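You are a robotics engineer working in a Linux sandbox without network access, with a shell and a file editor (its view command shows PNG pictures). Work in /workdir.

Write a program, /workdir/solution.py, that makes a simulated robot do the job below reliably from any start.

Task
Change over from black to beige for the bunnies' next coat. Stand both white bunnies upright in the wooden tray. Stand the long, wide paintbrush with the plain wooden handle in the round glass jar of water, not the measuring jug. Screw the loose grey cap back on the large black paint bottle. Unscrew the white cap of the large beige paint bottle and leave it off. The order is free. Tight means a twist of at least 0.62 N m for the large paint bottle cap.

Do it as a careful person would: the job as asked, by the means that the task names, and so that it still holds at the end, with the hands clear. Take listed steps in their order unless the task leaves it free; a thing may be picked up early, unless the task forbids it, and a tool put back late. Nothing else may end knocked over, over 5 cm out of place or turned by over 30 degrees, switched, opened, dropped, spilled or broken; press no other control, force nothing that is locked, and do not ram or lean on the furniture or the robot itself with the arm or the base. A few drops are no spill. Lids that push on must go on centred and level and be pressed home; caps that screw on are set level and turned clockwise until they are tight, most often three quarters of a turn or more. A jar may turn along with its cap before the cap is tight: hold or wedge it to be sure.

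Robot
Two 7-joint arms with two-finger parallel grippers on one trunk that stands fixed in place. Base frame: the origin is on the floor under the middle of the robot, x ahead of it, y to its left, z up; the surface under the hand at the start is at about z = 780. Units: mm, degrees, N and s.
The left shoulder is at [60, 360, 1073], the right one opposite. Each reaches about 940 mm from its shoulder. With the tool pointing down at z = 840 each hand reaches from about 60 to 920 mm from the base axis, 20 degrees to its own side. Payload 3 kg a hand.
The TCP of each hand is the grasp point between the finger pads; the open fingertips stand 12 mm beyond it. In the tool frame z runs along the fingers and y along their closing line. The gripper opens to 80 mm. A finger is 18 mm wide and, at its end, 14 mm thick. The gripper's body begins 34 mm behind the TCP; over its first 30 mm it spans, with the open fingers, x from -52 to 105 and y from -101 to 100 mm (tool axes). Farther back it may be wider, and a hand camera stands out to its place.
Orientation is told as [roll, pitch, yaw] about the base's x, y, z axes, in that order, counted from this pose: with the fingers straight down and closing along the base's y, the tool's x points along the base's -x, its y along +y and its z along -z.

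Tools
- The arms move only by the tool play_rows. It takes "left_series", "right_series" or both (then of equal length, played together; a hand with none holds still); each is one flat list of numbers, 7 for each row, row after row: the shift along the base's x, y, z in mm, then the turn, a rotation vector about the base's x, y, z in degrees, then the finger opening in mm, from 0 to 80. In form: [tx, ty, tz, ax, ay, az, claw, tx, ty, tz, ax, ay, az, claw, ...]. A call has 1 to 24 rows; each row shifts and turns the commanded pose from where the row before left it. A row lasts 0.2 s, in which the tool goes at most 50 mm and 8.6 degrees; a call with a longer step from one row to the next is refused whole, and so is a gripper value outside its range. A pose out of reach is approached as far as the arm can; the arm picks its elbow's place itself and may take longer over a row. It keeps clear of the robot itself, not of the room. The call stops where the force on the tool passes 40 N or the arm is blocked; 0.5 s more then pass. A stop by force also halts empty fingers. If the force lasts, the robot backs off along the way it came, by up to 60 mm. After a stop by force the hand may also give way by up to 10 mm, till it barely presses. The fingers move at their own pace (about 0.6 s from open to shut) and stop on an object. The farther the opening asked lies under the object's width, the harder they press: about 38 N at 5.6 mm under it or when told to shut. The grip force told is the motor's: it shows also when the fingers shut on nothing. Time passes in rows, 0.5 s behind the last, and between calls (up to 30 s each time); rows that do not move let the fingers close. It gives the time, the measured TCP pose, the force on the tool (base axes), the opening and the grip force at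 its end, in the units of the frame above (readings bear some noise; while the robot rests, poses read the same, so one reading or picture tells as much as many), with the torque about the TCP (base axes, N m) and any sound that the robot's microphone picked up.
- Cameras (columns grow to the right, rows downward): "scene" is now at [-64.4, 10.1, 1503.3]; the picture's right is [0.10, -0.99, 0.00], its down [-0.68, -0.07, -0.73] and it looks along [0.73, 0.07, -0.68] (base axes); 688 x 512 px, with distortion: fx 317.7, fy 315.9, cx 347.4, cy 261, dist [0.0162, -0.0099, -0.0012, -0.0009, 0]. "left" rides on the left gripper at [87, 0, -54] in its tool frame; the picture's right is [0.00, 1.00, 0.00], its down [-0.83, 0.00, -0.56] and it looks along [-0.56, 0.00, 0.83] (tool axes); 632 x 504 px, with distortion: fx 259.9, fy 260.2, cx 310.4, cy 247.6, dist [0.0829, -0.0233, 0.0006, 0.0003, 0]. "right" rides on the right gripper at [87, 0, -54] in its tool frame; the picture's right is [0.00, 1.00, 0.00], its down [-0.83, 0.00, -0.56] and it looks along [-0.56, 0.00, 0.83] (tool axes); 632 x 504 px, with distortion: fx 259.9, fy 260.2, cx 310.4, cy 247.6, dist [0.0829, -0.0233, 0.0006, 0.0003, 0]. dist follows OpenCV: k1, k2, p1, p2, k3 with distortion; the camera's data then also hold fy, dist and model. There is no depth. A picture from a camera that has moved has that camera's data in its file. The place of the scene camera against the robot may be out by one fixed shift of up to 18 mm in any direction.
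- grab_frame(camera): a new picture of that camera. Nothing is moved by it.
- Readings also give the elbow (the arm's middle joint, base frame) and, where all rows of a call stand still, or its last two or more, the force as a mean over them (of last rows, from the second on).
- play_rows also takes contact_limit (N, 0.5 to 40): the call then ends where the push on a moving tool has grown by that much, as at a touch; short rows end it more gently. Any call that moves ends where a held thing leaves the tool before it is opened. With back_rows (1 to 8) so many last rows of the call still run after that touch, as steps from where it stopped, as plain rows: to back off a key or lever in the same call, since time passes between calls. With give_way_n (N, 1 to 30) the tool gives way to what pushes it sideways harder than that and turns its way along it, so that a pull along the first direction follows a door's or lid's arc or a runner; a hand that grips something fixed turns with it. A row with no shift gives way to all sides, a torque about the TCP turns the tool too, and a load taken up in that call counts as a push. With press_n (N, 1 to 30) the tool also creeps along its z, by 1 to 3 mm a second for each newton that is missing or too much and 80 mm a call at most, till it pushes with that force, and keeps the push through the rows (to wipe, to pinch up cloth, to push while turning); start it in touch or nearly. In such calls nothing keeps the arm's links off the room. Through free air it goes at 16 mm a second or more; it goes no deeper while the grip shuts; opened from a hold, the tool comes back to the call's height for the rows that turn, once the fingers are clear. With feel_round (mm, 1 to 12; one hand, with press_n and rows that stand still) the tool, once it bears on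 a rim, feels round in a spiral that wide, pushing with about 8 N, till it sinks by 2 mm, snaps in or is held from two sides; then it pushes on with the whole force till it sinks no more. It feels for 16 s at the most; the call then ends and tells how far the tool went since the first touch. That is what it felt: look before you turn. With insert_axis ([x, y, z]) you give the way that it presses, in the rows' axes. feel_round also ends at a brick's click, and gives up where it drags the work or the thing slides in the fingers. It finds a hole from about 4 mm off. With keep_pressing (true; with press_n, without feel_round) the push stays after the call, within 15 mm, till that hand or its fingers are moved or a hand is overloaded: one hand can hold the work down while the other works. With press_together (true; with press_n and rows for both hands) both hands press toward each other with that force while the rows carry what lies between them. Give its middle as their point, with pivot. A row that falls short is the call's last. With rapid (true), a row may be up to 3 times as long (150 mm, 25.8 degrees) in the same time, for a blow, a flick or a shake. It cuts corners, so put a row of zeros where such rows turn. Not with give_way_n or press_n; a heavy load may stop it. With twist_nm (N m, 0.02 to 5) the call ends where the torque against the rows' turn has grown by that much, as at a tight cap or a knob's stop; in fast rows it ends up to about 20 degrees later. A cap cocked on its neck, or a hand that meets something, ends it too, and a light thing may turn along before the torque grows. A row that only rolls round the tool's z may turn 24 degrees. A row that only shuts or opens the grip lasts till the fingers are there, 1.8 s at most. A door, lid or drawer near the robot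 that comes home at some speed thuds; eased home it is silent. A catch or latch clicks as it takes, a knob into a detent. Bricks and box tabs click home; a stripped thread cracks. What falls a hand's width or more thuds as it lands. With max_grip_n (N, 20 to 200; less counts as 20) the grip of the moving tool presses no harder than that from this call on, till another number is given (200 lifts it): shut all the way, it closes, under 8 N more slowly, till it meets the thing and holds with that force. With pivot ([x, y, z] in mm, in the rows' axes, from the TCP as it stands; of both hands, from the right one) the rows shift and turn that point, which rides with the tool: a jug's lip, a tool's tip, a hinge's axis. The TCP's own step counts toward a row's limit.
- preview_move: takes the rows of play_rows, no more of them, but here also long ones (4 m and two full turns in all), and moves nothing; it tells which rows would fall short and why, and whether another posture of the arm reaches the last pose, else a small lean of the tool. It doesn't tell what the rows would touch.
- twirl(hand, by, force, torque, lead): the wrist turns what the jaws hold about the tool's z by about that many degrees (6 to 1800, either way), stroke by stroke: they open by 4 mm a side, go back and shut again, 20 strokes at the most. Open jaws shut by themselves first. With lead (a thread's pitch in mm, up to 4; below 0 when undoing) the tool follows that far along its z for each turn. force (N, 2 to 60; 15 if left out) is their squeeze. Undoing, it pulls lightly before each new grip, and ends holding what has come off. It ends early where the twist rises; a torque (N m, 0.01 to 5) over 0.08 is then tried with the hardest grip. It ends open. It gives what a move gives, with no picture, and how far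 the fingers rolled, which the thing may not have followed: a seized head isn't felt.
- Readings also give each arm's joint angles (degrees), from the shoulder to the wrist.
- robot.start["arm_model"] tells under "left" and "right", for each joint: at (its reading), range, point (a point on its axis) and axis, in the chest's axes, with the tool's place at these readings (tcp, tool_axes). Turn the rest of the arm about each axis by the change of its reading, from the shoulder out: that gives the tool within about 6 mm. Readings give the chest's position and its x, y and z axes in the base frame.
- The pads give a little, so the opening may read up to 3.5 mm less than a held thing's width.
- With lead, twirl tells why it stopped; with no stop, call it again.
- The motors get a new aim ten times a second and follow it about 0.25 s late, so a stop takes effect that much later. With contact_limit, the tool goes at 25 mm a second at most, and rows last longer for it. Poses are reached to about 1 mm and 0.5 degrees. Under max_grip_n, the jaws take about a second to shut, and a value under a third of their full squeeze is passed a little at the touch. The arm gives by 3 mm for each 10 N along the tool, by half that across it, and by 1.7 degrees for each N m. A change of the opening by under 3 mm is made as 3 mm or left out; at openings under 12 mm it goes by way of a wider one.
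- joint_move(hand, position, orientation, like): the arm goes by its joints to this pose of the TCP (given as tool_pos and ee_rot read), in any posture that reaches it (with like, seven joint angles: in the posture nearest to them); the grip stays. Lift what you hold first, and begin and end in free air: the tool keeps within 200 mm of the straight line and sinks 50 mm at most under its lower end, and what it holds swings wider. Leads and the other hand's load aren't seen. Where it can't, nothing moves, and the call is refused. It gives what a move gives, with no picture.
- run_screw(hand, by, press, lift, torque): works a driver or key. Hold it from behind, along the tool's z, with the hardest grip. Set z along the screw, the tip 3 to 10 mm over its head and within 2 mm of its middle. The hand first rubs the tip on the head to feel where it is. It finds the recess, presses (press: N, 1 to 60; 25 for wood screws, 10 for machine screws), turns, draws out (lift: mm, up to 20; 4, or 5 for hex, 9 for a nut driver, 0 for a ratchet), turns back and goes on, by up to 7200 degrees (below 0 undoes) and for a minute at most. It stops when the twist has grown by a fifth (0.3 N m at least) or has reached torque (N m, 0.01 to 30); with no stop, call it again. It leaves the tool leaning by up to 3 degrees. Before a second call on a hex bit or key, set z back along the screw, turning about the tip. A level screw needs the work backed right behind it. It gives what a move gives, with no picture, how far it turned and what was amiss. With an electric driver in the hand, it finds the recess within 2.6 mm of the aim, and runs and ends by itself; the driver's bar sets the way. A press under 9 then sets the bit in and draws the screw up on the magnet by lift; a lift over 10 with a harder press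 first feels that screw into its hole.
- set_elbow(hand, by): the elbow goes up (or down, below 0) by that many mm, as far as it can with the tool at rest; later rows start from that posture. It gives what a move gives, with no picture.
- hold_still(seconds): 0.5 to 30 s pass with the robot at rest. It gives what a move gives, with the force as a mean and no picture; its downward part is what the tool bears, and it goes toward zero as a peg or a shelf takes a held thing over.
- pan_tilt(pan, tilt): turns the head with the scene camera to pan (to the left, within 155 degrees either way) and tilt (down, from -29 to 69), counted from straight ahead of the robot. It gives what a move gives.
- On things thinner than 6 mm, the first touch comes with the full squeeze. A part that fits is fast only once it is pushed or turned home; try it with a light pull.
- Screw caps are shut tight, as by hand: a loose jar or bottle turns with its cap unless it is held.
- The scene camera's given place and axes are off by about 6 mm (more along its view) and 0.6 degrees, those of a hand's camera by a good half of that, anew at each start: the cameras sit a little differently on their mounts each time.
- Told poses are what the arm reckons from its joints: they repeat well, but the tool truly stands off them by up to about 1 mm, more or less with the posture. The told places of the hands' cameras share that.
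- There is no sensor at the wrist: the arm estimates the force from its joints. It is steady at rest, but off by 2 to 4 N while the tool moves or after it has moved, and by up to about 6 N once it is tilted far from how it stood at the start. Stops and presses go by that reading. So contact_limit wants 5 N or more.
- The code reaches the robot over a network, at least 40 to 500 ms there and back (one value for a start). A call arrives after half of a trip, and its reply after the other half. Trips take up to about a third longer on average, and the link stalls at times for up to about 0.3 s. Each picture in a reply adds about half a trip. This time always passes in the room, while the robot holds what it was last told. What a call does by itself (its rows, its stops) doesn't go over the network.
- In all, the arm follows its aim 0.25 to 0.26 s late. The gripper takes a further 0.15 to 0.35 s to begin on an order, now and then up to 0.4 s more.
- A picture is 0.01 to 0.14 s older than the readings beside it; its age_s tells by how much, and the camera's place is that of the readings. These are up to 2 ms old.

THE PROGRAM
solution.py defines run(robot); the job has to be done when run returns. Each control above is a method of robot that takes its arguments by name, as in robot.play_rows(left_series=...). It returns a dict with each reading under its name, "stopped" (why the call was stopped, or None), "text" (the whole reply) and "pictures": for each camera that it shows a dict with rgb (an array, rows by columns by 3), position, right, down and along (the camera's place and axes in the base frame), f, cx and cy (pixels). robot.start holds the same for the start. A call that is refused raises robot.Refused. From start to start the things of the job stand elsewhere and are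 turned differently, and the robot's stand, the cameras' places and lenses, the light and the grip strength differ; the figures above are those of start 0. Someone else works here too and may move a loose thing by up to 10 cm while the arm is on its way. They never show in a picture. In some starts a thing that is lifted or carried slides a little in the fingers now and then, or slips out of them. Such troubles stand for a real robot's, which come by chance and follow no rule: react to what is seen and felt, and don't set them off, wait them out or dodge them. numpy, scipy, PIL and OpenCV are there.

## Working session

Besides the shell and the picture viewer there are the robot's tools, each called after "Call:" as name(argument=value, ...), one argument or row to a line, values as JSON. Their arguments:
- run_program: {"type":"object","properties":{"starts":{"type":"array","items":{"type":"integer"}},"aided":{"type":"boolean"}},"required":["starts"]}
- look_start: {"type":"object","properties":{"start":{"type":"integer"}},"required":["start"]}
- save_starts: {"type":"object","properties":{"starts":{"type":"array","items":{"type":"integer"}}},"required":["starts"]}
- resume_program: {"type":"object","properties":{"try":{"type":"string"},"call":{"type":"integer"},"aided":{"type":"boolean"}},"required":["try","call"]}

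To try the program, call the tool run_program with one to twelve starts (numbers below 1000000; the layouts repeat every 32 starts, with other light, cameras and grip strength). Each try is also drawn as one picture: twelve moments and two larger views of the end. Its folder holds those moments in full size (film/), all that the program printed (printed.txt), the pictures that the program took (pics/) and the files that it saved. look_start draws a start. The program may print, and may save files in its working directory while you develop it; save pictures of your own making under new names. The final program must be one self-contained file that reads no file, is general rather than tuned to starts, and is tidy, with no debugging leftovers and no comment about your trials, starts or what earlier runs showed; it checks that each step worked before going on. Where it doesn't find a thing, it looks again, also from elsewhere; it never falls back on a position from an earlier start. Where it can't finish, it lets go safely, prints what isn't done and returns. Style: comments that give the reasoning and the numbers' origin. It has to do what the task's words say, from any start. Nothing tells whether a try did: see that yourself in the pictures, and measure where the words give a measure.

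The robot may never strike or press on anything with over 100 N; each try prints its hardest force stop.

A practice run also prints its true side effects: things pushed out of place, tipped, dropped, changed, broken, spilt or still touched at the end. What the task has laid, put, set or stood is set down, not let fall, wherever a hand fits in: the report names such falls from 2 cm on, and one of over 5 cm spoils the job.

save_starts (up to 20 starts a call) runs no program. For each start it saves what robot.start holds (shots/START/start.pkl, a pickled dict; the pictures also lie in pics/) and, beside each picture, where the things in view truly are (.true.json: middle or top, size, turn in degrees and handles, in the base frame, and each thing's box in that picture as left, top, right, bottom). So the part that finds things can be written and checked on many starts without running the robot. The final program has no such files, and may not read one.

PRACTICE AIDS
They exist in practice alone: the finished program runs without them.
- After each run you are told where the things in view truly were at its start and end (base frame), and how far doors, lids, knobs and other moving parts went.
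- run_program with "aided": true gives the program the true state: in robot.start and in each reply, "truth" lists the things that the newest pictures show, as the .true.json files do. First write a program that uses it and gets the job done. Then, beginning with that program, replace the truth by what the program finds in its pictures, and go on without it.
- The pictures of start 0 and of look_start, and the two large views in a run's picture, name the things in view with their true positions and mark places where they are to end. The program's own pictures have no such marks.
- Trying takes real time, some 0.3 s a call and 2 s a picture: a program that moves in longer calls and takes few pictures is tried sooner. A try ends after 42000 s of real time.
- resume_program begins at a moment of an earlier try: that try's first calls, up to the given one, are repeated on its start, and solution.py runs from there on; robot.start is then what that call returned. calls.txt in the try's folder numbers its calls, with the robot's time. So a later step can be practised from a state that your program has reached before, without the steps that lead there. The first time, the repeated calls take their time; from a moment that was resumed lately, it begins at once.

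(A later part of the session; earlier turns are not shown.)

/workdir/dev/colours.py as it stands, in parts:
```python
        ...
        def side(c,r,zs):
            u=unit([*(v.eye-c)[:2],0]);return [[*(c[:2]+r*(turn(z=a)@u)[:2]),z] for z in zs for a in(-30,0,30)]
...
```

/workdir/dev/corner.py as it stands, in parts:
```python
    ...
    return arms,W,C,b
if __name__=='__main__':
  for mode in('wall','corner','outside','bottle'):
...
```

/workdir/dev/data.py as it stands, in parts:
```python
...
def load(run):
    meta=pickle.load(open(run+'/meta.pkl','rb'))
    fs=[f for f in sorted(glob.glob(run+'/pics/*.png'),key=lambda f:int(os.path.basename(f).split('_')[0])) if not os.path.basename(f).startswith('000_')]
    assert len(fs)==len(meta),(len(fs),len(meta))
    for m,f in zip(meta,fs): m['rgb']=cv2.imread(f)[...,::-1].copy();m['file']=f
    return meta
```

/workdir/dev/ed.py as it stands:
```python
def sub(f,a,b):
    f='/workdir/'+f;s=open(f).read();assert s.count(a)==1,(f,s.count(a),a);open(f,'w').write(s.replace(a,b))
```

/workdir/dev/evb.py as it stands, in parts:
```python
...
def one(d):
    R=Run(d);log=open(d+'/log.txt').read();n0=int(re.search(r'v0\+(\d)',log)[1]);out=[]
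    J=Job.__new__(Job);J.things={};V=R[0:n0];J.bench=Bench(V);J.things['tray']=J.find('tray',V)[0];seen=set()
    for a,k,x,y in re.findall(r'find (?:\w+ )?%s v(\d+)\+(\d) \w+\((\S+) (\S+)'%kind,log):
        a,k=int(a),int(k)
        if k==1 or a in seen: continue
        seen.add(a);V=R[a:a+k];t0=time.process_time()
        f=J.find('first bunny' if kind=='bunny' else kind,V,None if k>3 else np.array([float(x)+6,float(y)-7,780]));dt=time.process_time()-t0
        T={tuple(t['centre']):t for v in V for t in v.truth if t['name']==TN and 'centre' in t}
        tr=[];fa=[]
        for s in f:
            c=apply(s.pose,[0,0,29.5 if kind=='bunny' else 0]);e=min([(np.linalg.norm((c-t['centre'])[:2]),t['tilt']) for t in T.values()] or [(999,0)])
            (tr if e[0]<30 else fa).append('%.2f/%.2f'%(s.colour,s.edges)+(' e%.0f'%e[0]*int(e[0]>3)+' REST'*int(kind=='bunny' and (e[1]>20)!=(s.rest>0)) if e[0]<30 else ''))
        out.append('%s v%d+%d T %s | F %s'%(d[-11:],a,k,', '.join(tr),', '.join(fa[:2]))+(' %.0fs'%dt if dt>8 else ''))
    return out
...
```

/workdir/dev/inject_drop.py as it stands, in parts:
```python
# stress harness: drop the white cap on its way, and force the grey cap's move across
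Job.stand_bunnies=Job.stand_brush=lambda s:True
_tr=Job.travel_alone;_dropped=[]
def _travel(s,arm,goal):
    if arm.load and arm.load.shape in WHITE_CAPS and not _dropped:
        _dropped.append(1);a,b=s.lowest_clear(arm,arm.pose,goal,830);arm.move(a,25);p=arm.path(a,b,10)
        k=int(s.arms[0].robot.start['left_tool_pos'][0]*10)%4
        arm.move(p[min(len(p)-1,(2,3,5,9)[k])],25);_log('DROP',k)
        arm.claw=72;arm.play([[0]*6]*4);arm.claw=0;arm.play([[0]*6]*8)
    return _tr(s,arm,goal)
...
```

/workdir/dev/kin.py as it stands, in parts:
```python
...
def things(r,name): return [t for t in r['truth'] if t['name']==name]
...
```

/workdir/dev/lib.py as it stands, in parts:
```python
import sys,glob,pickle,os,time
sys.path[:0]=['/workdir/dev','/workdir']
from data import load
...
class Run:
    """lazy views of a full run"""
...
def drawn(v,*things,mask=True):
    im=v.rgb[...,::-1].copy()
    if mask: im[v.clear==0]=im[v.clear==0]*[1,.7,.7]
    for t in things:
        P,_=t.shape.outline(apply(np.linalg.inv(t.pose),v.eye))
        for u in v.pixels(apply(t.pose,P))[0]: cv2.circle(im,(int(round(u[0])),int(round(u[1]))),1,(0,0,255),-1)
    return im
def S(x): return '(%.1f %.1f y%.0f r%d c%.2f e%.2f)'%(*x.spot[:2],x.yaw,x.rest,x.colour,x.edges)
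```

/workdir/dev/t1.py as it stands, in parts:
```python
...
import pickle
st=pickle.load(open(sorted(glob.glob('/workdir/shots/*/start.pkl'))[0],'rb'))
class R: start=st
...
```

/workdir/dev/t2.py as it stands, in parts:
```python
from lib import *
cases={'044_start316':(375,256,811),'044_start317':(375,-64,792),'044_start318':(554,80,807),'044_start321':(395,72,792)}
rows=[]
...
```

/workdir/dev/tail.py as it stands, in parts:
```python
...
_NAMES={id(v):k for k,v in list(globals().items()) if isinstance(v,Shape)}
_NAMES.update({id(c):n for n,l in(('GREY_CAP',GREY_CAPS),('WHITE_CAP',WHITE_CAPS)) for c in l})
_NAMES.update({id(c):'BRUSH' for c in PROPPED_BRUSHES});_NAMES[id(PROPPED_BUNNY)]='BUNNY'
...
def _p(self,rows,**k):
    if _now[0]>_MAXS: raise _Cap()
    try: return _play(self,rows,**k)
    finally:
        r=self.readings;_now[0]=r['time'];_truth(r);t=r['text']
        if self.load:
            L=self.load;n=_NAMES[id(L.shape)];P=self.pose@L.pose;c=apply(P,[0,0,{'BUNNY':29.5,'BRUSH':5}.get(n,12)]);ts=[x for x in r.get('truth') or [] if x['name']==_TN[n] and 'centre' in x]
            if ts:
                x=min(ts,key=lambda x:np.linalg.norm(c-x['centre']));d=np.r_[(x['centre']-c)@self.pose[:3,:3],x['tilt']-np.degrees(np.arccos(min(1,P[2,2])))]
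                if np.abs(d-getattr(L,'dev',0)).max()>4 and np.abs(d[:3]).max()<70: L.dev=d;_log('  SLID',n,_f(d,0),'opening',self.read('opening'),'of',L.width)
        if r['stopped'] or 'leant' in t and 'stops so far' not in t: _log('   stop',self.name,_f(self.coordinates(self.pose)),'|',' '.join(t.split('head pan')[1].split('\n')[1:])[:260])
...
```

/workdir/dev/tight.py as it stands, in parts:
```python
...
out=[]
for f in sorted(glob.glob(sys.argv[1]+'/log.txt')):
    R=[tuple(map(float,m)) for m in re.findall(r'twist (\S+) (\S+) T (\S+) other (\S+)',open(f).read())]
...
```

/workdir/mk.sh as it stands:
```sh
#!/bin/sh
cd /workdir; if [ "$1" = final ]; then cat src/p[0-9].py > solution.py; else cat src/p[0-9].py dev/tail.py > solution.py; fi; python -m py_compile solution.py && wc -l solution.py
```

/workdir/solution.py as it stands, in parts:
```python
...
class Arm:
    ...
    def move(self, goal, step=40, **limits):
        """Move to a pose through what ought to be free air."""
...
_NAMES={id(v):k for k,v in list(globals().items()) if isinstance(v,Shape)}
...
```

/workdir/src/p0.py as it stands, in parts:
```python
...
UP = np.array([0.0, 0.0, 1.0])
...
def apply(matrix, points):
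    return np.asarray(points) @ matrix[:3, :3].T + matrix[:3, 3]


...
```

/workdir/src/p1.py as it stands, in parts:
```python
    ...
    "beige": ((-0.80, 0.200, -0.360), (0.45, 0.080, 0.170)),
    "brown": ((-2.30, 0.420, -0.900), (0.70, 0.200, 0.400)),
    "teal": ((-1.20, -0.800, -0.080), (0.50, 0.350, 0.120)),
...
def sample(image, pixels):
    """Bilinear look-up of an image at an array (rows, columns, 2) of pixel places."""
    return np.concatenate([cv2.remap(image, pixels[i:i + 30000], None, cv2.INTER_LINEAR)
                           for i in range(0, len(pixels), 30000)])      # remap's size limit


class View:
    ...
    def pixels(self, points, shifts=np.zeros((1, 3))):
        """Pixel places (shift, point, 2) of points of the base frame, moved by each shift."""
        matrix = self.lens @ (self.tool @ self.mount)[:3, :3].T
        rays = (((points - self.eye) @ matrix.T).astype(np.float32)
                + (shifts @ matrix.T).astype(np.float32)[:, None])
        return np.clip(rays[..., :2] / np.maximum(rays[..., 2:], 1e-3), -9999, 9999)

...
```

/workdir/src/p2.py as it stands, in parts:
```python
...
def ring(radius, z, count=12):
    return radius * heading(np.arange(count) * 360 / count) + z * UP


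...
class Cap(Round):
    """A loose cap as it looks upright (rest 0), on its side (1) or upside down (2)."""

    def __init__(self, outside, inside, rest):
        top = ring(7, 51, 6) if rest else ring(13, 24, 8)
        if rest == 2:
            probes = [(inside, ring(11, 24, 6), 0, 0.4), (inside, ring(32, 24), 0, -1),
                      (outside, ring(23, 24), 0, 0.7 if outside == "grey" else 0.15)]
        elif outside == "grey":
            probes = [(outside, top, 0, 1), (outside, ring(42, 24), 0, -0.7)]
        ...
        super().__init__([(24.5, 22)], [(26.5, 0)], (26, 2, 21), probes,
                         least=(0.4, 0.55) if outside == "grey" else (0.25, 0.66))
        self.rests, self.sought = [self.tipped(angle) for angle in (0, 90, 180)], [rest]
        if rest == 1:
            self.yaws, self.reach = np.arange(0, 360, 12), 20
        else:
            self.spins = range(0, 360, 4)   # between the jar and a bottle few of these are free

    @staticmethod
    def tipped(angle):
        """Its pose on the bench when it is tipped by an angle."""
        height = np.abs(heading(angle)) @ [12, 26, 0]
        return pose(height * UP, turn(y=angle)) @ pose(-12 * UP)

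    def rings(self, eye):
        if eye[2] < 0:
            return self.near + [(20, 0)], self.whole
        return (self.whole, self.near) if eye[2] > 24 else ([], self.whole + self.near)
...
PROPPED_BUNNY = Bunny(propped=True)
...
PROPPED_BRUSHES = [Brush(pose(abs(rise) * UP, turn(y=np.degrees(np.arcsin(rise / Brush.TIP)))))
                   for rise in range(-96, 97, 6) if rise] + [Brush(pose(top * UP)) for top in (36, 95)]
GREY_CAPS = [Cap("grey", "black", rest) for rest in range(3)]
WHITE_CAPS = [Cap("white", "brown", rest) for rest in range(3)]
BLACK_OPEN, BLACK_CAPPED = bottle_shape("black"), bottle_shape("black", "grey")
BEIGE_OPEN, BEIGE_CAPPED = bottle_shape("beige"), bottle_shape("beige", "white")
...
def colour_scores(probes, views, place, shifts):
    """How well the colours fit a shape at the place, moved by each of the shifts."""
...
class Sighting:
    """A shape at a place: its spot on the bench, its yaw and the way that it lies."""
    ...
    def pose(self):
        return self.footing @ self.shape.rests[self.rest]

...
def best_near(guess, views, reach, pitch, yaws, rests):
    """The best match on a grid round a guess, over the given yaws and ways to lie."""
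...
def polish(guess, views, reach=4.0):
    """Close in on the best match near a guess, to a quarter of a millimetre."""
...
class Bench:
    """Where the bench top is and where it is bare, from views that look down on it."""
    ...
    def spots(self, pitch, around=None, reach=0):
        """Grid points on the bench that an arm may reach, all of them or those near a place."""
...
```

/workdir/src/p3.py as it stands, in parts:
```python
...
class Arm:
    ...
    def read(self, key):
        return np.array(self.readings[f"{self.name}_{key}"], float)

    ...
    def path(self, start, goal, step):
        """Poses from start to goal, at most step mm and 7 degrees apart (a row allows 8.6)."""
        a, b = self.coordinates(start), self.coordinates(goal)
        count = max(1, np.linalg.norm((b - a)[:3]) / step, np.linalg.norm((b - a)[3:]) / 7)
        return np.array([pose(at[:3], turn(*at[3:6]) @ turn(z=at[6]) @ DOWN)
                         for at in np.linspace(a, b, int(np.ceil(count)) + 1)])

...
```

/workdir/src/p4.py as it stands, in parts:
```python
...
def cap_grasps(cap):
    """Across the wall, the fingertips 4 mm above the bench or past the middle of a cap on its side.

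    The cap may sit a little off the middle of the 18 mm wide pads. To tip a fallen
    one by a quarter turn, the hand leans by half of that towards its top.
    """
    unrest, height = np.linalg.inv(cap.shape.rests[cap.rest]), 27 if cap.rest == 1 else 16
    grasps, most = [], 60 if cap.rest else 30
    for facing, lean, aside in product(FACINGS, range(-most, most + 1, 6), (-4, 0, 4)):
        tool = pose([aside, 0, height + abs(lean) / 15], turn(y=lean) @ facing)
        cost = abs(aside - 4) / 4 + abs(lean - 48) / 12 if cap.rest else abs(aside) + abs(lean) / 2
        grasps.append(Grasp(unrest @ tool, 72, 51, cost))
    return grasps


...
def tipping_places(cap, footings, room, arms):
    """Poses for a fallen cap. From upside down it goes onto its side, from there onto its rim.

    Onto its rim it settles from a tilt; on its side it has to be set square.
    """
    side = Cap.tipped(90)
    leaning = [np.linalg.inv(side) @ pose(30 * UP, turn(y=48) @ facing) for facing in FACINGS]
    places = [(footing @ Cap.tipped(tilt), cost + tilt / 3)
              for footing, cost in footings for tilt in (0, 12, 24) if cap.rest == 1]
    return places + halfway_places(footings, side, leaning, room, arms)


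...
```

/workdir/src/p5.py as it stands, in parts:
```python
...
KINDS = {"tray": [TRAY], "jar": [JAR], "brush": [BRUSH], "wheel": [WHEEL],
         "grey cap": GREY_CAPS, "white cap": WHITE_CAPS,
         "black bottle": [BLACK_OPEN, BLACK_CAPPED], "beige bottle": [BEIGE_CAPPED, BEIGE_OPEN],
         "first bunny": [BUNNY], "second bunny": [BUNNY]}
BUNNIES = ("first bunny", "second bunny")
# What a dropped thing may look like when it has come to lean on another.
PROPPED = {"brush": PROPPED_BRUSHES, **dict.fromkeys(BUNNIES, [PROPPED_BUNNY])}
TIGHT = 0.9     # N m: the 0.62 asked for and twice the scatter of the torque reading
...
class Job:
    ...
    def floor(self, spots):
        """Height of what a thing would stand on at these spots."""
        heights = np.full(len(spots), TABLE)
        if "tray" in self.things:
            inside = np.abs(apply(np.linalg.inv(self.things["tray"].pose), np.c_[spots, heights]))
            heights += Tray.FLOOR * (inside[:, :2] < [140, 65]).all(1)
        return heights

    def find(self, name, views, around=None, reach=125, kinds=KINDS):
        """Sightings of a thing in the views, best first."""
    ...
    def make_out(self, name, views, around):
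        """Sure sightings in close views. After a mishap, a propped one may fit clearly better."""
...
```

View /tmp/a.png

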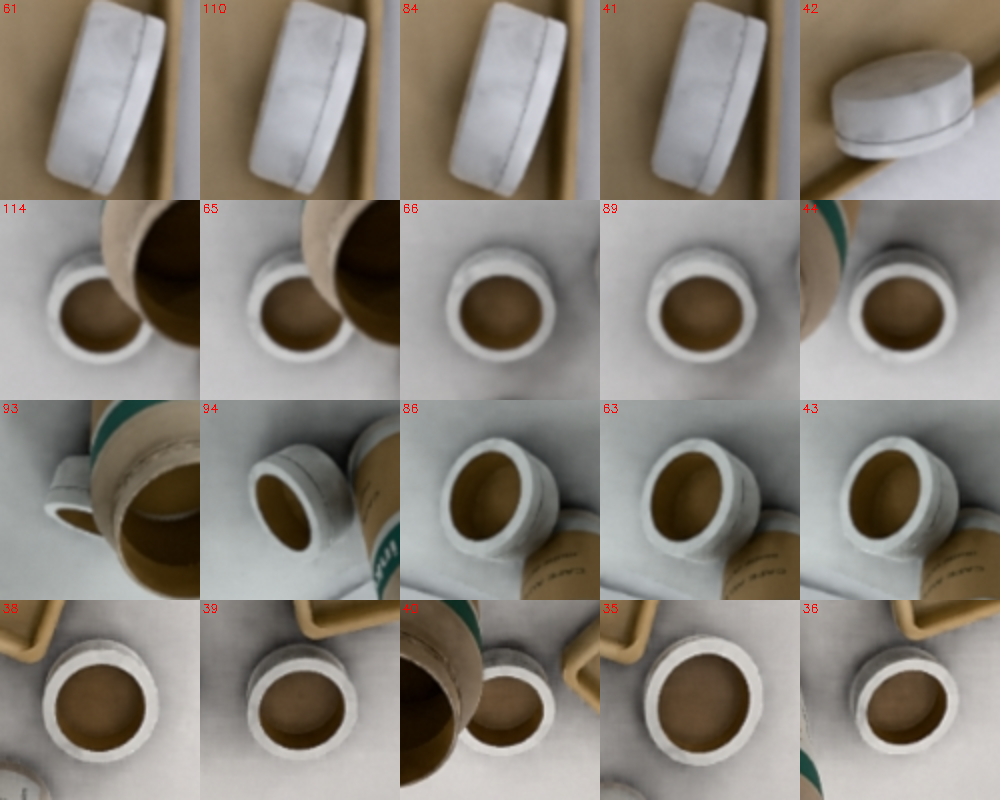

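```bash
cd /workdir && rm -rf dev/src_before_capprop && cp -r src dev/src_before_capprop && cat > /tmp/e.py <<'EOF'
import sys;sys.path.insert(0,'/workdir/dev')
from ed import sub
s=open('/workdir/src/p2.py').read()
a=s.index('    """A loose cap as it looks upright');b=s.index('    @staticmethod\n    def tipped')
sub('src/p2.py',s[a:b],'''    """A loose cap at a tilt: upright (rest 0), on its side (1), upside down (2) or propped (3)."""

    def __init__(self, outside, inside, tilt):
        tilts, lie = [0, 90, 180, tilt], self.tipped(tilt)
        top, foot = (ring(7, 51, 6), 17) if tilt == 90 else (apply(lie, ring(13, 24, 8)), 27)
        if tilt > 90:
            probes = [(inside, apply(lie, ring(11, 0, 6)), 0, 0.4),
                      (inside, apply(lie, ring(32, 0)), 0, -1 if outside == "grey" else -0.2),
                      (outside, apply(lie, ring(23, 0)), 0, 0.7 if outside == "grey" else 0.3)]
        elif outside == "grey":
            probes = [(outside, top, 0, 1), (outside, ring(42, 24), 0, -0.7)]
        else:       # white stands out only by the shade at its foot or in the tray, so edges count more
            probes = [(outside, top, 0, 0.3), ("shade", ring(foot, 0), 0, 0.3),
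                      ("bamboo", ring(38, 24), 0, 0.3)]
        super().__init__([(24.5, 22)], [(26.5, 0)], (26, 2, 21), probes,
                         least=(0.4, 0.55) if outside == "grey" else (0.25, 0.66))
        self.rests, self.sought = [self.tipped(angle) for angle in tilts], [tilts.index(tilt)]
        if tilt % 180:
            self.yaws, self.reach, self.turned_probes = np.arange(0, 360, 12), 20, tilt != 90
        else:
            self.spins = range(0, 360, 4)   # between the jar and a bottle few of these are free

''')
sub('src/p2.py','''GREY_CAPS = [Cap("grey", "black", rest) for rest in range(3)]
WHITE_CAPS = [Cap("white", "brown", rest) for rest in range(3)]
''','''GREY_CAPS = [Cap("grey", "black", tilt) for tilt in (0, 90, 180)]
WHITE_CAPS = [Cap("white", "beige", tilt) for tilt in (0, 90, 180)]
PROPPED_GREY_CAPS = [Cap("grey", "black", tilt) for tilt in range(20, 161, 10) if abs(tilt - 90) > 10]
PROPPED_WHITE_CAPS = [Cap("white", "beige", tilt) for tilt in range(20, 161, 10) if abs(tilt - 90) > 10]
''')
sub('src/p5.py','''PROPPED = {"brush": PROPPED_BRUSHES, **dict.fromkeys(BUNNIES, [PROPPED_BUNNY])}''','''PROPPED = {"brush": PROPPED_BRUSHES, "grey cap": PROPPED_GREY_CAPS, "white cap": PROPPED_WHITE_CAPS,
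           **dict.fromkeys(BUNNIES, [PROPPED_BUNNY])}''')
sub('src/p4.py','''    unrest, height = np.linalg.inv(cap.shape.rests[cap.rest]), 27 if cap.rest == 1 else 16
''','''    rest = cap.shape.rests[cap.rest]
    unrest, height = np.linalg.inv(rest), max(16, apply(rest, 12 * UP)[2] + 1)
''')
sub('src/p4.py','''past the middle of a cap on its side.''','''past the middle of a tipped cap.''')
sub('src/p4.py','''for tilt in (0, 12, 24) if cap.rest == 1]''','''for tilt in (0, 12, 24) if cap.rest != 2]''')
sub('dev/tail.py',"(('GREY_CAP',GREY_CAPS),('WHITE_CAP',WHITE_CAPS))","(('GREY_CAP',GREY_CAPS+PROPPED_GREY_CAPS),('WHITE_CAP',WHITE_CAPS+PROPPED_WHITE_CAPS))")
sub('dev/tail.py',"np.arccos(min(1,P[2,2]))","np.arccos(np.clip(P[2,2],-1,1))")
EOF
python3 /tmp/e.py && ./mk.sh && cd dev && cat > t3.py <<'EOF'
from lib import *
import pickle,re
st=pickle.load(open(sorted(glob.glob('/workdir/shots/*/start.pkl'))[0],'rb'))
class Rb: start=st
def T(x): return S(x)+'t%.0f%s'%(np.degrees(np.arccos(np.clip(x.pose[2,2],-1,1))),'!'*bool(x.sure))
def go(run,name,c,first=0):
    R=Run(run);c=np.array(c,float);log=open(R.run+'/log.txt').read()
    sets=[tuple(map(int,m)) for m in dict.fromkeys(re.findall('find '+name+r' v(\d+)\+(\d)',log)) if int(m[0])>=first]
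    job=Job(Rb);s0=[a for a,n in sets if n==8][0];V=R[s0:s0+8];job.bench=Bench(V);job.surveys=2
    for n in('tray','black bottle','beige bottle'): job.things[n]=job.find(n,V)[0]
    print(run,c,'survey',*map(T,job.find(name,V,np.r_[c[:2]+30,780],350)[:5]));k=0
    for a,n in sets:
        if n==3 and a>s0:
            lead=np.r_[np.mean([R.meta[i]['tool'][:2,3] for i in range(a,a+3)],0),780];d=np.linalg.norm((lead-c)[:2]);t=time.time()
            V=R[a:a+3];print('  ',a,'d%.0f'%d,*map(T,job.make_out(name,V,lead)[:3]),'%.0fs'%(time.time()-t));k+=1
            if k==3: break
if __name__=='__main__':
    for run,c in {'044_start316':(375,256,811),'044_start317':(375,-64,792),'044_start318':(554,80,807),'044_start321':(395,72,792),'044_start320':(308,53,792),'044_start319':(450,60,0)}.items(): go(run,'white cap',c)
EOF
timeout 570 python3 t3.py
```

```text
1889 solution.py
044_start316 [375. 256. 811.] survey (375.5 257.0 y163 r1 c0.46 e1.34)t90! (315.2 100.0 y180 r1 c0.32 e0.72)t90! (250.0 199.8 y184 r1 c0.40 e0.63)t90 (397.0 414.0 y2 r1 c0.39 e0.60)t90 (222.2 397.0 y26 r1 c0.18 e0.60)t90
   38 d162 11s
   41 d103 (374.1 255.7 y163 r1 c0.48 e1.10)t90! 11s
   44 d270 10s
044_start317 [375. -64. 792.] survey (376.8 -63.5 y0 r2 c0.43 e0.82)t180! (412.2 111.8 y344 r1 c0.36 e0.85)t90! (392.0 46.5 y345 r1 c0.36 e0.78)t90! (246.2 150.2 y163 r1 c0.45 e0.48)t90 (269.2 227.0 y165 r1 c0.45 e0.41)t90
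   38 d185 11s
   41 d66 (375.1 -62.7 y0 r2 c0.43 e1.01)t180! 10s
   44 d13 (376.3 -62.9 y0 r2 c0.40 e1.11)t180! 11s
044_start318 [554.  80. 807.] survey (332.0 384.5 y2 r1 c0.28 e0.96)t90! (911.8 456.8 y243 r1 c0.44 e0.60)t90 (394.0 359.5 y215 r1 c0.35 e0.59)t90 (548.8 159.8 y140 r1 c0.37 e0.54)t90 (345.2 385.2 y0 r0 c0.43 e0.35)t0
   38 d233 6s
   41 d35 9s
   44 d87 10s
044_start321 [395.  72. 792.] survey (395.0 71.0 y0 r2 c0.44 e1.07)t180! (299.8 33.0 y185 r1 c0.40 e0.75)t90! (300.8 128.0 y236 r1 c0.29 e0.63)t90 (296.5 274.8 y151 r1 c0.48 e0.41)t90 (398.8 131.0 y330 r1 c0.28 e0.55)t90
   38 d30 (394.4 71.9 y0 r2 c0.43 e1.21)t180! 10s
   42 d127 (469.2 -22.3 y60 r1 c0.42 e0.96)t90! 10s
   46 d129 (477.4 -24.5 y0 r0 c0.43 e1.04)t0! (347.7 81.8 y226 r3 c0.32 e0.70)t130! 9s
044_start320 [308.  53. 792.] survey (308.0 52.8 y0 r0 c0.48 e1.10)t0! (277.0 227.0 y179 r1 c0.41 e0.76)t90! (277.0 184.8 y179 r1 c0.40 e0.77)t90! (276.0 389.0 y179 r1 c0.47 e0.60)t90 (276.8 279.8 y180 r1 c0.43 e0.63)t90
   42 d13 (308.1 53.0 y0 r0 c0.45 e0.82)t0! 10s
044_start319 [450.  60.   0.] survey (334.8 90.8 y2 r1 c0.36 e0.92)t90! (453.8 96.5 y148 r1 c0.34 e0.65)t90 (334.8 148.2 y2 r1 c0.37 e0.59)t90 (462.0 421.8 y36 r1 c0.35 e0.50)t90 (486.5 388.8 y35 r1 c0.36 e0.37)t90
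   42 d130 10s
   45 d40 11s
   48 d45 10s
```

```bash
cd /workdir/dev && cat > t4.py <<'EOF'
from t3 import *
R=Run('044_start318');job=Job(Rb);V=R[27:35];job.bench=Bench(V);job.surveys=2
for n in('tray','black bottle','beige bottle'): job.things[n]=job.find(n,V)[0]
ims=[]
for a in(41,61):
    V=R[a:a+3];f=job.find('white cap',V,np.array([560,110,780.]),kinds=PROPPED);print(*map(T,f[:4]))
    g=[polish(best_near(Sighting(s,[554,80,780]),V,8,2,s.yaws,[3]),V) for s in PROPPED_WHITE_CAPS[7:11]];print(' at truth',*map(T,g))
    b=max(g,key=lambda x:x.edges);row=[]
    for v in V:
        x,y=v.pixels(np.array([[554,80,807.]]))[0,0].astype(int);row.append(cv2.resize(np.pad(drawn(v,b),((70,70),(70,70),(0,0)))[y:y+140,x:x+140],None,fx=2,fy=2))
    ims.append(np.hstack(row))
cv2.imwrite('/tmp/a.png',np.vstack(ims[:1]))
EOF
python3 t4.py
```

```text
(556.2 81.2 y49 r3 c0.16 e0.69)t160 (555.2 79.8 y110 r3 c0.19 e0.59)t150 (555.0 73.8 y99 r3 c0.26 e0.44)t120 (560.8 76.0 y116 r3 c0.21 e0.47)t110
 at truth (556.0 81.5 y70 r3 c0.18 e0.99)t120 (555.0 80.0 y74 r3 c0.27 e1.20)t130! (554.8 79.5 y77 r3 c0.24 e0.87)t140 (554.8 79.0 y79 r3 c0.23 e0.67)t150
(554.0 79.5 y82 r3 c0.25 e0.82)t140 (556.0 80.8 y68 r3 c0.23 e0.68)t150 (556.0 71.8 y56 r3 c0.28 e0.54)t160 (561.2 77.2 y114 r3 c0.21 e0.46)t110
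 at truth (556.0 81.8 y71 r3 c0.17 e0.96)t120 (555.0 80.2 y75 r3 c0.27 e1.22)t130! (555.0 79.8 y77 r3 c0.24 e0.84)t140 (556.0 80.8 y68 r3 c0.23 e0.68)t150
```

View /tmp/a.png

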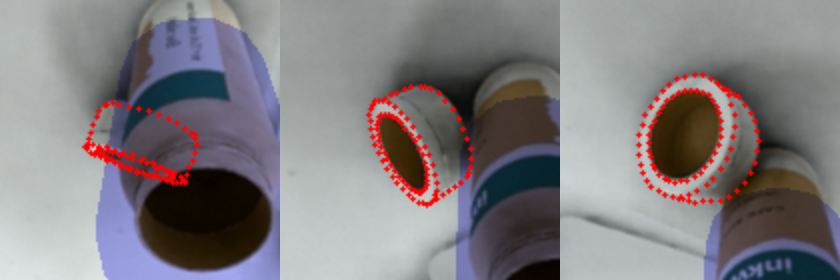

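```bash
cd /workdir && cat > /tmp/e.py <<'EOF'
import sys;sys.path.insert(0,'/workdir/dev')
from ed import sub
s=open('/workdir/src/p2.py').read()
a=s.index('        tilts, lie = [0, 90');b=s.index('    @staticmethod\n    def tipped')
sub('src/p2.py',s[a:b],'''        tilts = [0, 90, 180, tilt]
        mouth, crown = apply(self.tipped(tilt), [0 * UP, 24 * UP])[:, 2]
        top, foot = (ring(7, 51, 6), 17) if tilt == 90 else (ring(13, crown, 8), 27)
        if tilt > 90:
            probes = [(inside, ring(11, mouth, 6), 0, 0.4),
                      (inside, ring(32, mouth), 0, -1 if outside == "grey" else -0.2),
                      (outside, ring(23, mouth), 0, 0.7 if outside == "grey" else 0.3)]
        elif outside == "grey":
            probes = [(outside, top, 0, 1), (outside, ring(42, 24), 0, -0.7)]
        else:       # white stands out only by the shade at its foot or in the tray, so edges count more
            probes = [(outside, top, 0, 0.3), ("shade", ring(foot, 0), 0, 0.3),
                      ("bamboo", ring(38, 24), 0, 0.3)]
        least = (0.4, 0.55) if outside == "grey" else (0.25, 0.66)
        if tilt % 90:       # these probes fit a propped cap only roughly
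            least = (least[0] / 2, least[1] + 0.2)
        super().__init__([(24.5, 22)], [(26.5, 0)], (26, 2, 21), probes, least)
        self.rests, self.sought = [self.tipped(angle) for angle in tilts], [tilts.index(tilt)]
        if tilt % 180:
            self.yaws, self.reach = np.arange(0, 360, 12), 20
        else:
            self.spins = range(0, 360, 4)   # between the jar and a bottle few of these are free

''')
EOF
python3 /tmp/e.py && ./mk.sh && cd dev && timeout 570 python3 t3.py | grep -v survey; grep -l "grey cap onto the black bottle: the load sli" ../runs/0[3-4]*/printed.txt
```

```text
1892 solution.py
   38 d162 10s
   41 d103 (374.1 255.7 y163 r1 c0.48 e1.10)t90! 10s
   44 d270 12s
   38 d185 11s
   41 d66 (375.1 -62.7 y0 r2 c0.43 e1.01)t180! 10s
   44 d13 (376.3 -62.9 y0 r2 c0.40 e1.11)t180! 11s
   38 d233 11s
   41 d35 11s
   44 d87 11s
   38 d30 (394.4 71.9 y0 r2 c0.43 e1.21)t180! 11s
   42 d127 (469.2 -22.3 y60 r1 c0.42 e0.96)t90! 11s
   46 d129 (477.4 -24.5 y0 r0 c0.43 e1.04)t0! 11s
   42 d13 (308.1 53.0 y0 r0 c0.45 e0.82)t0! 11s
   42 d130 11s
   45 d40 11s
   48 d45 11s
../runs/031_start200/printed.txt
../runs/036_start171/printed.txt
../runs/041_start301/printed.txt
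../runs/041_start308/printed.txt
```

```bash
cd /workdir/dev && cat >> t4.py <<'EOF'
V=R[41:44];s=PROPPED_WHITE_CAPS[8]
sp=job.bench.spots(5,np.array([560,110,780.]),125);sp=np.c_[sp,job.floor(sp)];sc=colour_scores(s.probes,V,pose(),sp)
for _ in range(8):
    i=sc.argmax();print(sp[i],round(sc[i],2));sc[np.linalg.norm(sp-sp[i],axis=1)<30]=0
for p in s.probes: print(p[0],colour_scores([(*p[:3],1)],V,pose(),np.array([[555,80,780.]])))
EOF
python3 t4.py
```

```text
(545.0 50.2 y263 r3 c0.34 e0.41)t70 (435.0 239.2 y225 r3 c0.27 e0.41)t120 (431.0 239.5 y213 r3 c0.28 e0.39)t110 (478.0 247.5 y297 r3 c0.25 e0.37)t130
 at truth (555.5 81.5 y72 r3 c0.13 e1.03)t120! (554.8 80.0 y75 r3 c0.14 e1.21)t130! (554.8 79.5 y77 r3 c0.15 e0.87)t140! (555.2 79.5 y74 r3 c0.14 e0.68)t150
(429.0 241.0 y213 r3 c0.28 e0.40)t110 (534.2 51.5 y263 r3 c0.35 e0.26)t70 (533.0 36.8 y332 r3 c0.38 e0.20)t60 (526.2 145.5 y325 r3 c0.32 e0.26)t70
 at truth (555.5 81.8 y74 r3 c0.11 e0.96)t120 (555.0 80.2 y75 r3 c0.15 e1.22)t130! (555.0 79.8 y77 r3 c0.15 e0.84)t140 (555.5 80.0 y74 r3 c0.16 e0.70)t150
[435. 215. 780.] 0.29
[465. 210. 780.] 0.29
[495. 225. 780.] 0.29
[435. 185. 780.] 0.29
[535. 230. 780.] 0.29
[445.  20. 780.] 0.28
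[565. 220. 780.] 0.28
[515.   5. 780.] 0.28
beige [0.02]
beige [0.01]
white [0.49]
```

```bash
cd /workdir && cat > /tmp/e.py <<'EOF'
import sys;sys.path.insert(0,'/workdir/dev')
from ed import sub
sub('src/p1.py','''    "brown": (''','''    "lining": ((-1.50, 0.260, -0.580), (0.60, 0.080, 0.280)),
    "brown": (''')
s=open('/workdir/src/p2.py').read();open('/workdir/src/p2.py','w').write(s.replace('Cap("white", "beige"','Cap("white", "lining"'))
sub('src/p2.py','''        if tilt > 90:
            probes = [(inside, ring(11, mouth, 6), 0, 0.4),
                      (inside, ring(32, mouth), 0, -1 if outside == "grey" else -0.2),
                      (outside, ring(23, mouth), 0, 0.7 if outside == "grey" else 0.3)]
''','''        if tilt > 90:
            weights = (0.4, 0.7, -1) if outside == "grey" else (0.7, 0.1, -0.7)
            probes = [(material, ring(radius, mouth), 0, weight)
                      for material, radius, weight in zip((inside, outside, inside), (11, 23, 32), weights)]
''')
EOF
python3 /tmp/e.py && cd dev && cat >> t4.py <<'EOF'
b=Sighting(s,[555,80,780],75,3)
for v in V[1:]: print(sample(v.tints,v.pixels(apply(b.pose,ring(10,0)))).mean(1))
EOF
python3 t4.py; timeout 500 python3 t3.py | cut -c1-200
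```

```text
(554.8 80.0 y75 r3 c0.13 e1.21)t130! (555.5 81.5 y72 r3 c0.06 e1.03)t120 (554.8 79.5 y77 r3 c0.13 e0.87)t140! (555.5 88.5 y86 r3 c0.12 e0.80)t110
 at truth (555.5 81.5 y72 r3 c0.06 e1.03)t120 (554.8 80.0 y75 r3 c0.13 e1.21)t130! (554.8 79.5 y77 r3 c0.13 e0.87)t140! (555.2 79.5 y74 r3 c0.16 e0.68)t150
(555.0 80.2 y75 r3 c0.13 e1.22)t130! (555.8 82.0 y74 r3 c0.07 e0.97)t120 (555.5 80.5 y77 r3 c0.14 e0.85)t140 (555.5 88.5 y86 r3 c0.11 e0.80)t110
 at truth (555.8 82.0 y74 r3 c0.07 e0.97)t120 (555.0 80.2 y75 r3 c0.13 e1.22)t130! (555.0 80.0 y78 r3 c0.15 e0.84)t140 (555.5 79.5 y73 r3 c0.15 e0.70)t150
[560. 120. 780.] 0.56
[555.  70. 780.] 0.25
[435. 215. 780.] 0.1
[465. 210. 780.] 0.1
[495. 225. 780.] 0.1
[435. 185. 780.] 0.1
[535. 230. 780.] 0.1
[445.  20. 780.] 0.09
lining [0.13]
white [0.49]
lining [0.04]
[[-1.76  0.36 -1.11]]
[[-1.73  0.34 -1.  ]]
044_start316 [375. 256. 811.] survey (375.5 257.0 y163 r1 c0.46 e1.34)t90! (315.2 100.0 y180 r1 c0.32 e0.72)t90! (250.0 199.8 y184 r1 c0.40 e0.63)t90 (397.0 414.0 y2 r1 c0.39 e0.60)t90 (222.2 397.0 y2
   38 d162 12s
   41 d103 (374.1 255.7 y163 r1 c0.48 e1.10)t90! 12s
   44 d270 12s
044_start317 [375. -64. 792.] survey (376.8 -63.5 y0 r2 c0.41 e0.82)t180! (412.2 111.8 y344 r1 c0.36 e0.85)t90! (392.0 46.5 y345 r1 c0.36 e0.78)t90! (246.2 150.2 y163 r1 c0.45 e0.48)t90 (269.2 227.0 y
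   38 d185 13s
   41 d66 (375.1 -62.7 y0 r2 c0.48 e1.01)t180! 11s
   44 d13 (376.3 -62.9 y0 r2 c0.61 e1.11)t180! 12s
044_start318 [554.  80. 807.] survey (332.0 384.5 y2 r1 c0.28 e0.96)t90! (911.8 456.8 y243 r1 c0.44 e0.60)t90 (394.0 359.5 y215 r1 c0.35 e0.59)t90 (551.5 76.0 y0 r2 c0.31 e0.62)t180 (548.8 159.8 y140 
   38 d233 13s
   41 d35 (554.8 80.0 y75 r3 c0.13 e1.21)t130! 13s
   44 d87 12s
044_start321 [395.  72. 792.] survey (395.0 70.8 y0 r2 c0.41 e1.07)t180! (299.8 33.0 y185 r1 c0.40 e0.75)t90! (300.8 128.0 y236 r1 c0.29 e0.63)t90 (296.5 274.8 y151 r1 c0.48 e0.41)t90 (398.8 131.0 y33
   38 d30 (394.4 71.9 y0 r2 c0.53 e1.21)t180! 12s
   42 d127 (469.2 -22.3 y60 r1 c0.42 e0.96)t90! 12s
   46 d129 (477.4 -24.5 y0 r0 c0.43 e1.04)t0! 12s
044_start320 [308.  53. 792.] survey (308.0 52.8 y0 r0 c0.48 e1.10)t0! (277.0 227.0 y179 r1 c0.41 e0.76)t90! (277.0 184.8 y179 r1 c0.40 e0.77)t90! (276.0 389.0 y179 r1 c0.47 e0.60)t90 (276.8 279.8 y18
   42 d13 (308.1 53.0 y0 r0 c0.45 e0.82)t0! 12s
044_start319 [450.  60.   0.] survey (334.8 90.8 y2 r1 c0.36 e0.92)t90! (453.8 96.5 y148 r1 c0.34 e0.65)t90 (334.8 148.2 y2 r1 c0.37 e0.59)t90 (462.0 421.8 y36 r1 c0.35 e0.50)t90 (486.5 388.8 y35 r1 c
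   42 d130 12s
   45 d40 12s
   48 d45 12s
```

```bash
cd /workdir && cat > /tmp/e.py <<'EOF'
import sys;sys.path.insert(0,'/workdir/dev')
from ed import sub
sub('src/p1.py','((-1.50, 0.260, -0.580), (0.60, 0.080, 0.280))','((-1.45, 0.290, -0.700), (0.60, 0.100, 0.400))')
sub('src/p2.py','''            probes = [(material, ring(radius, mouth), 0, weight)
                      for material, radius, weight in zip((inside, outside, inside), (11, 23, 32), weights)]
''','''            probes = [(outside if radius == 23 else inside, ring(radius, mouth), 0, weight)
                      for radius, weight in zip((11, 23, 32), weights)]     # mouth, rim, beyond
''')
sub('dev/inject_drop.py','''    if arm.load and arm.load.shape in WHITE_CAPS and not _dropped:
        _dropped.append(1);''','''    kind=arm.load and _NAMES[id(arm.load.shape)]
    if kind and kind not in _dropped and s.holder:
        _dropped.append(kind);''')
sub('dev/inject_drop.py',"arm.move(p[min(len(p)-1,(2,3,5,9)[k])],25)","arm.move((p if kind=='WHITE_CAP' else p[::-1])[min(len(p)-1,(2,3,5,9)[k])],25)")
sub('dev/inject_drop.py',"Job.stand_bunnies=","_MAXT=5;Job.stand_bunnies=")
EOF
python3 /tmp/e.py && cd dev && python3 t4.py | head -3; cd .. && ./mk.sh && cat dev/inject_drop.py >> solution.py && python3 -c "import solution"
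```

```text
(554.8 80.0 y75 r3 c0.20 e1.21)t130! (555.5 81.5 y72 r3 c0.14 e1.03)t120! (554.8 79.5 y77 r3 c0.21 e0.87)t140! (555.5 88.5 y86 r3 c0.14 e0.80)t110
 at truth (555.5 81.5 y72 r3 c0.14 e1.03)t120! (554.8 80.0 y75 r3 c0.20 e1.21)t130! (554.8 79.5 y77 r3 c0.21 e0.87)t140! (555.2 79.2 y74 r3 c0.23 e0.68)t150
(555.0 80.2 y75 r3 c0.21 e1.22)t130! (555.5 81.8 y74 r3 c0.16 e0.96)t120! (555.0 80.0 y78 r3 c0.23 e0.84)t140 (555.5 88.5 y86 r3 c0.14 e0.80)t110
1893 solution.py
```

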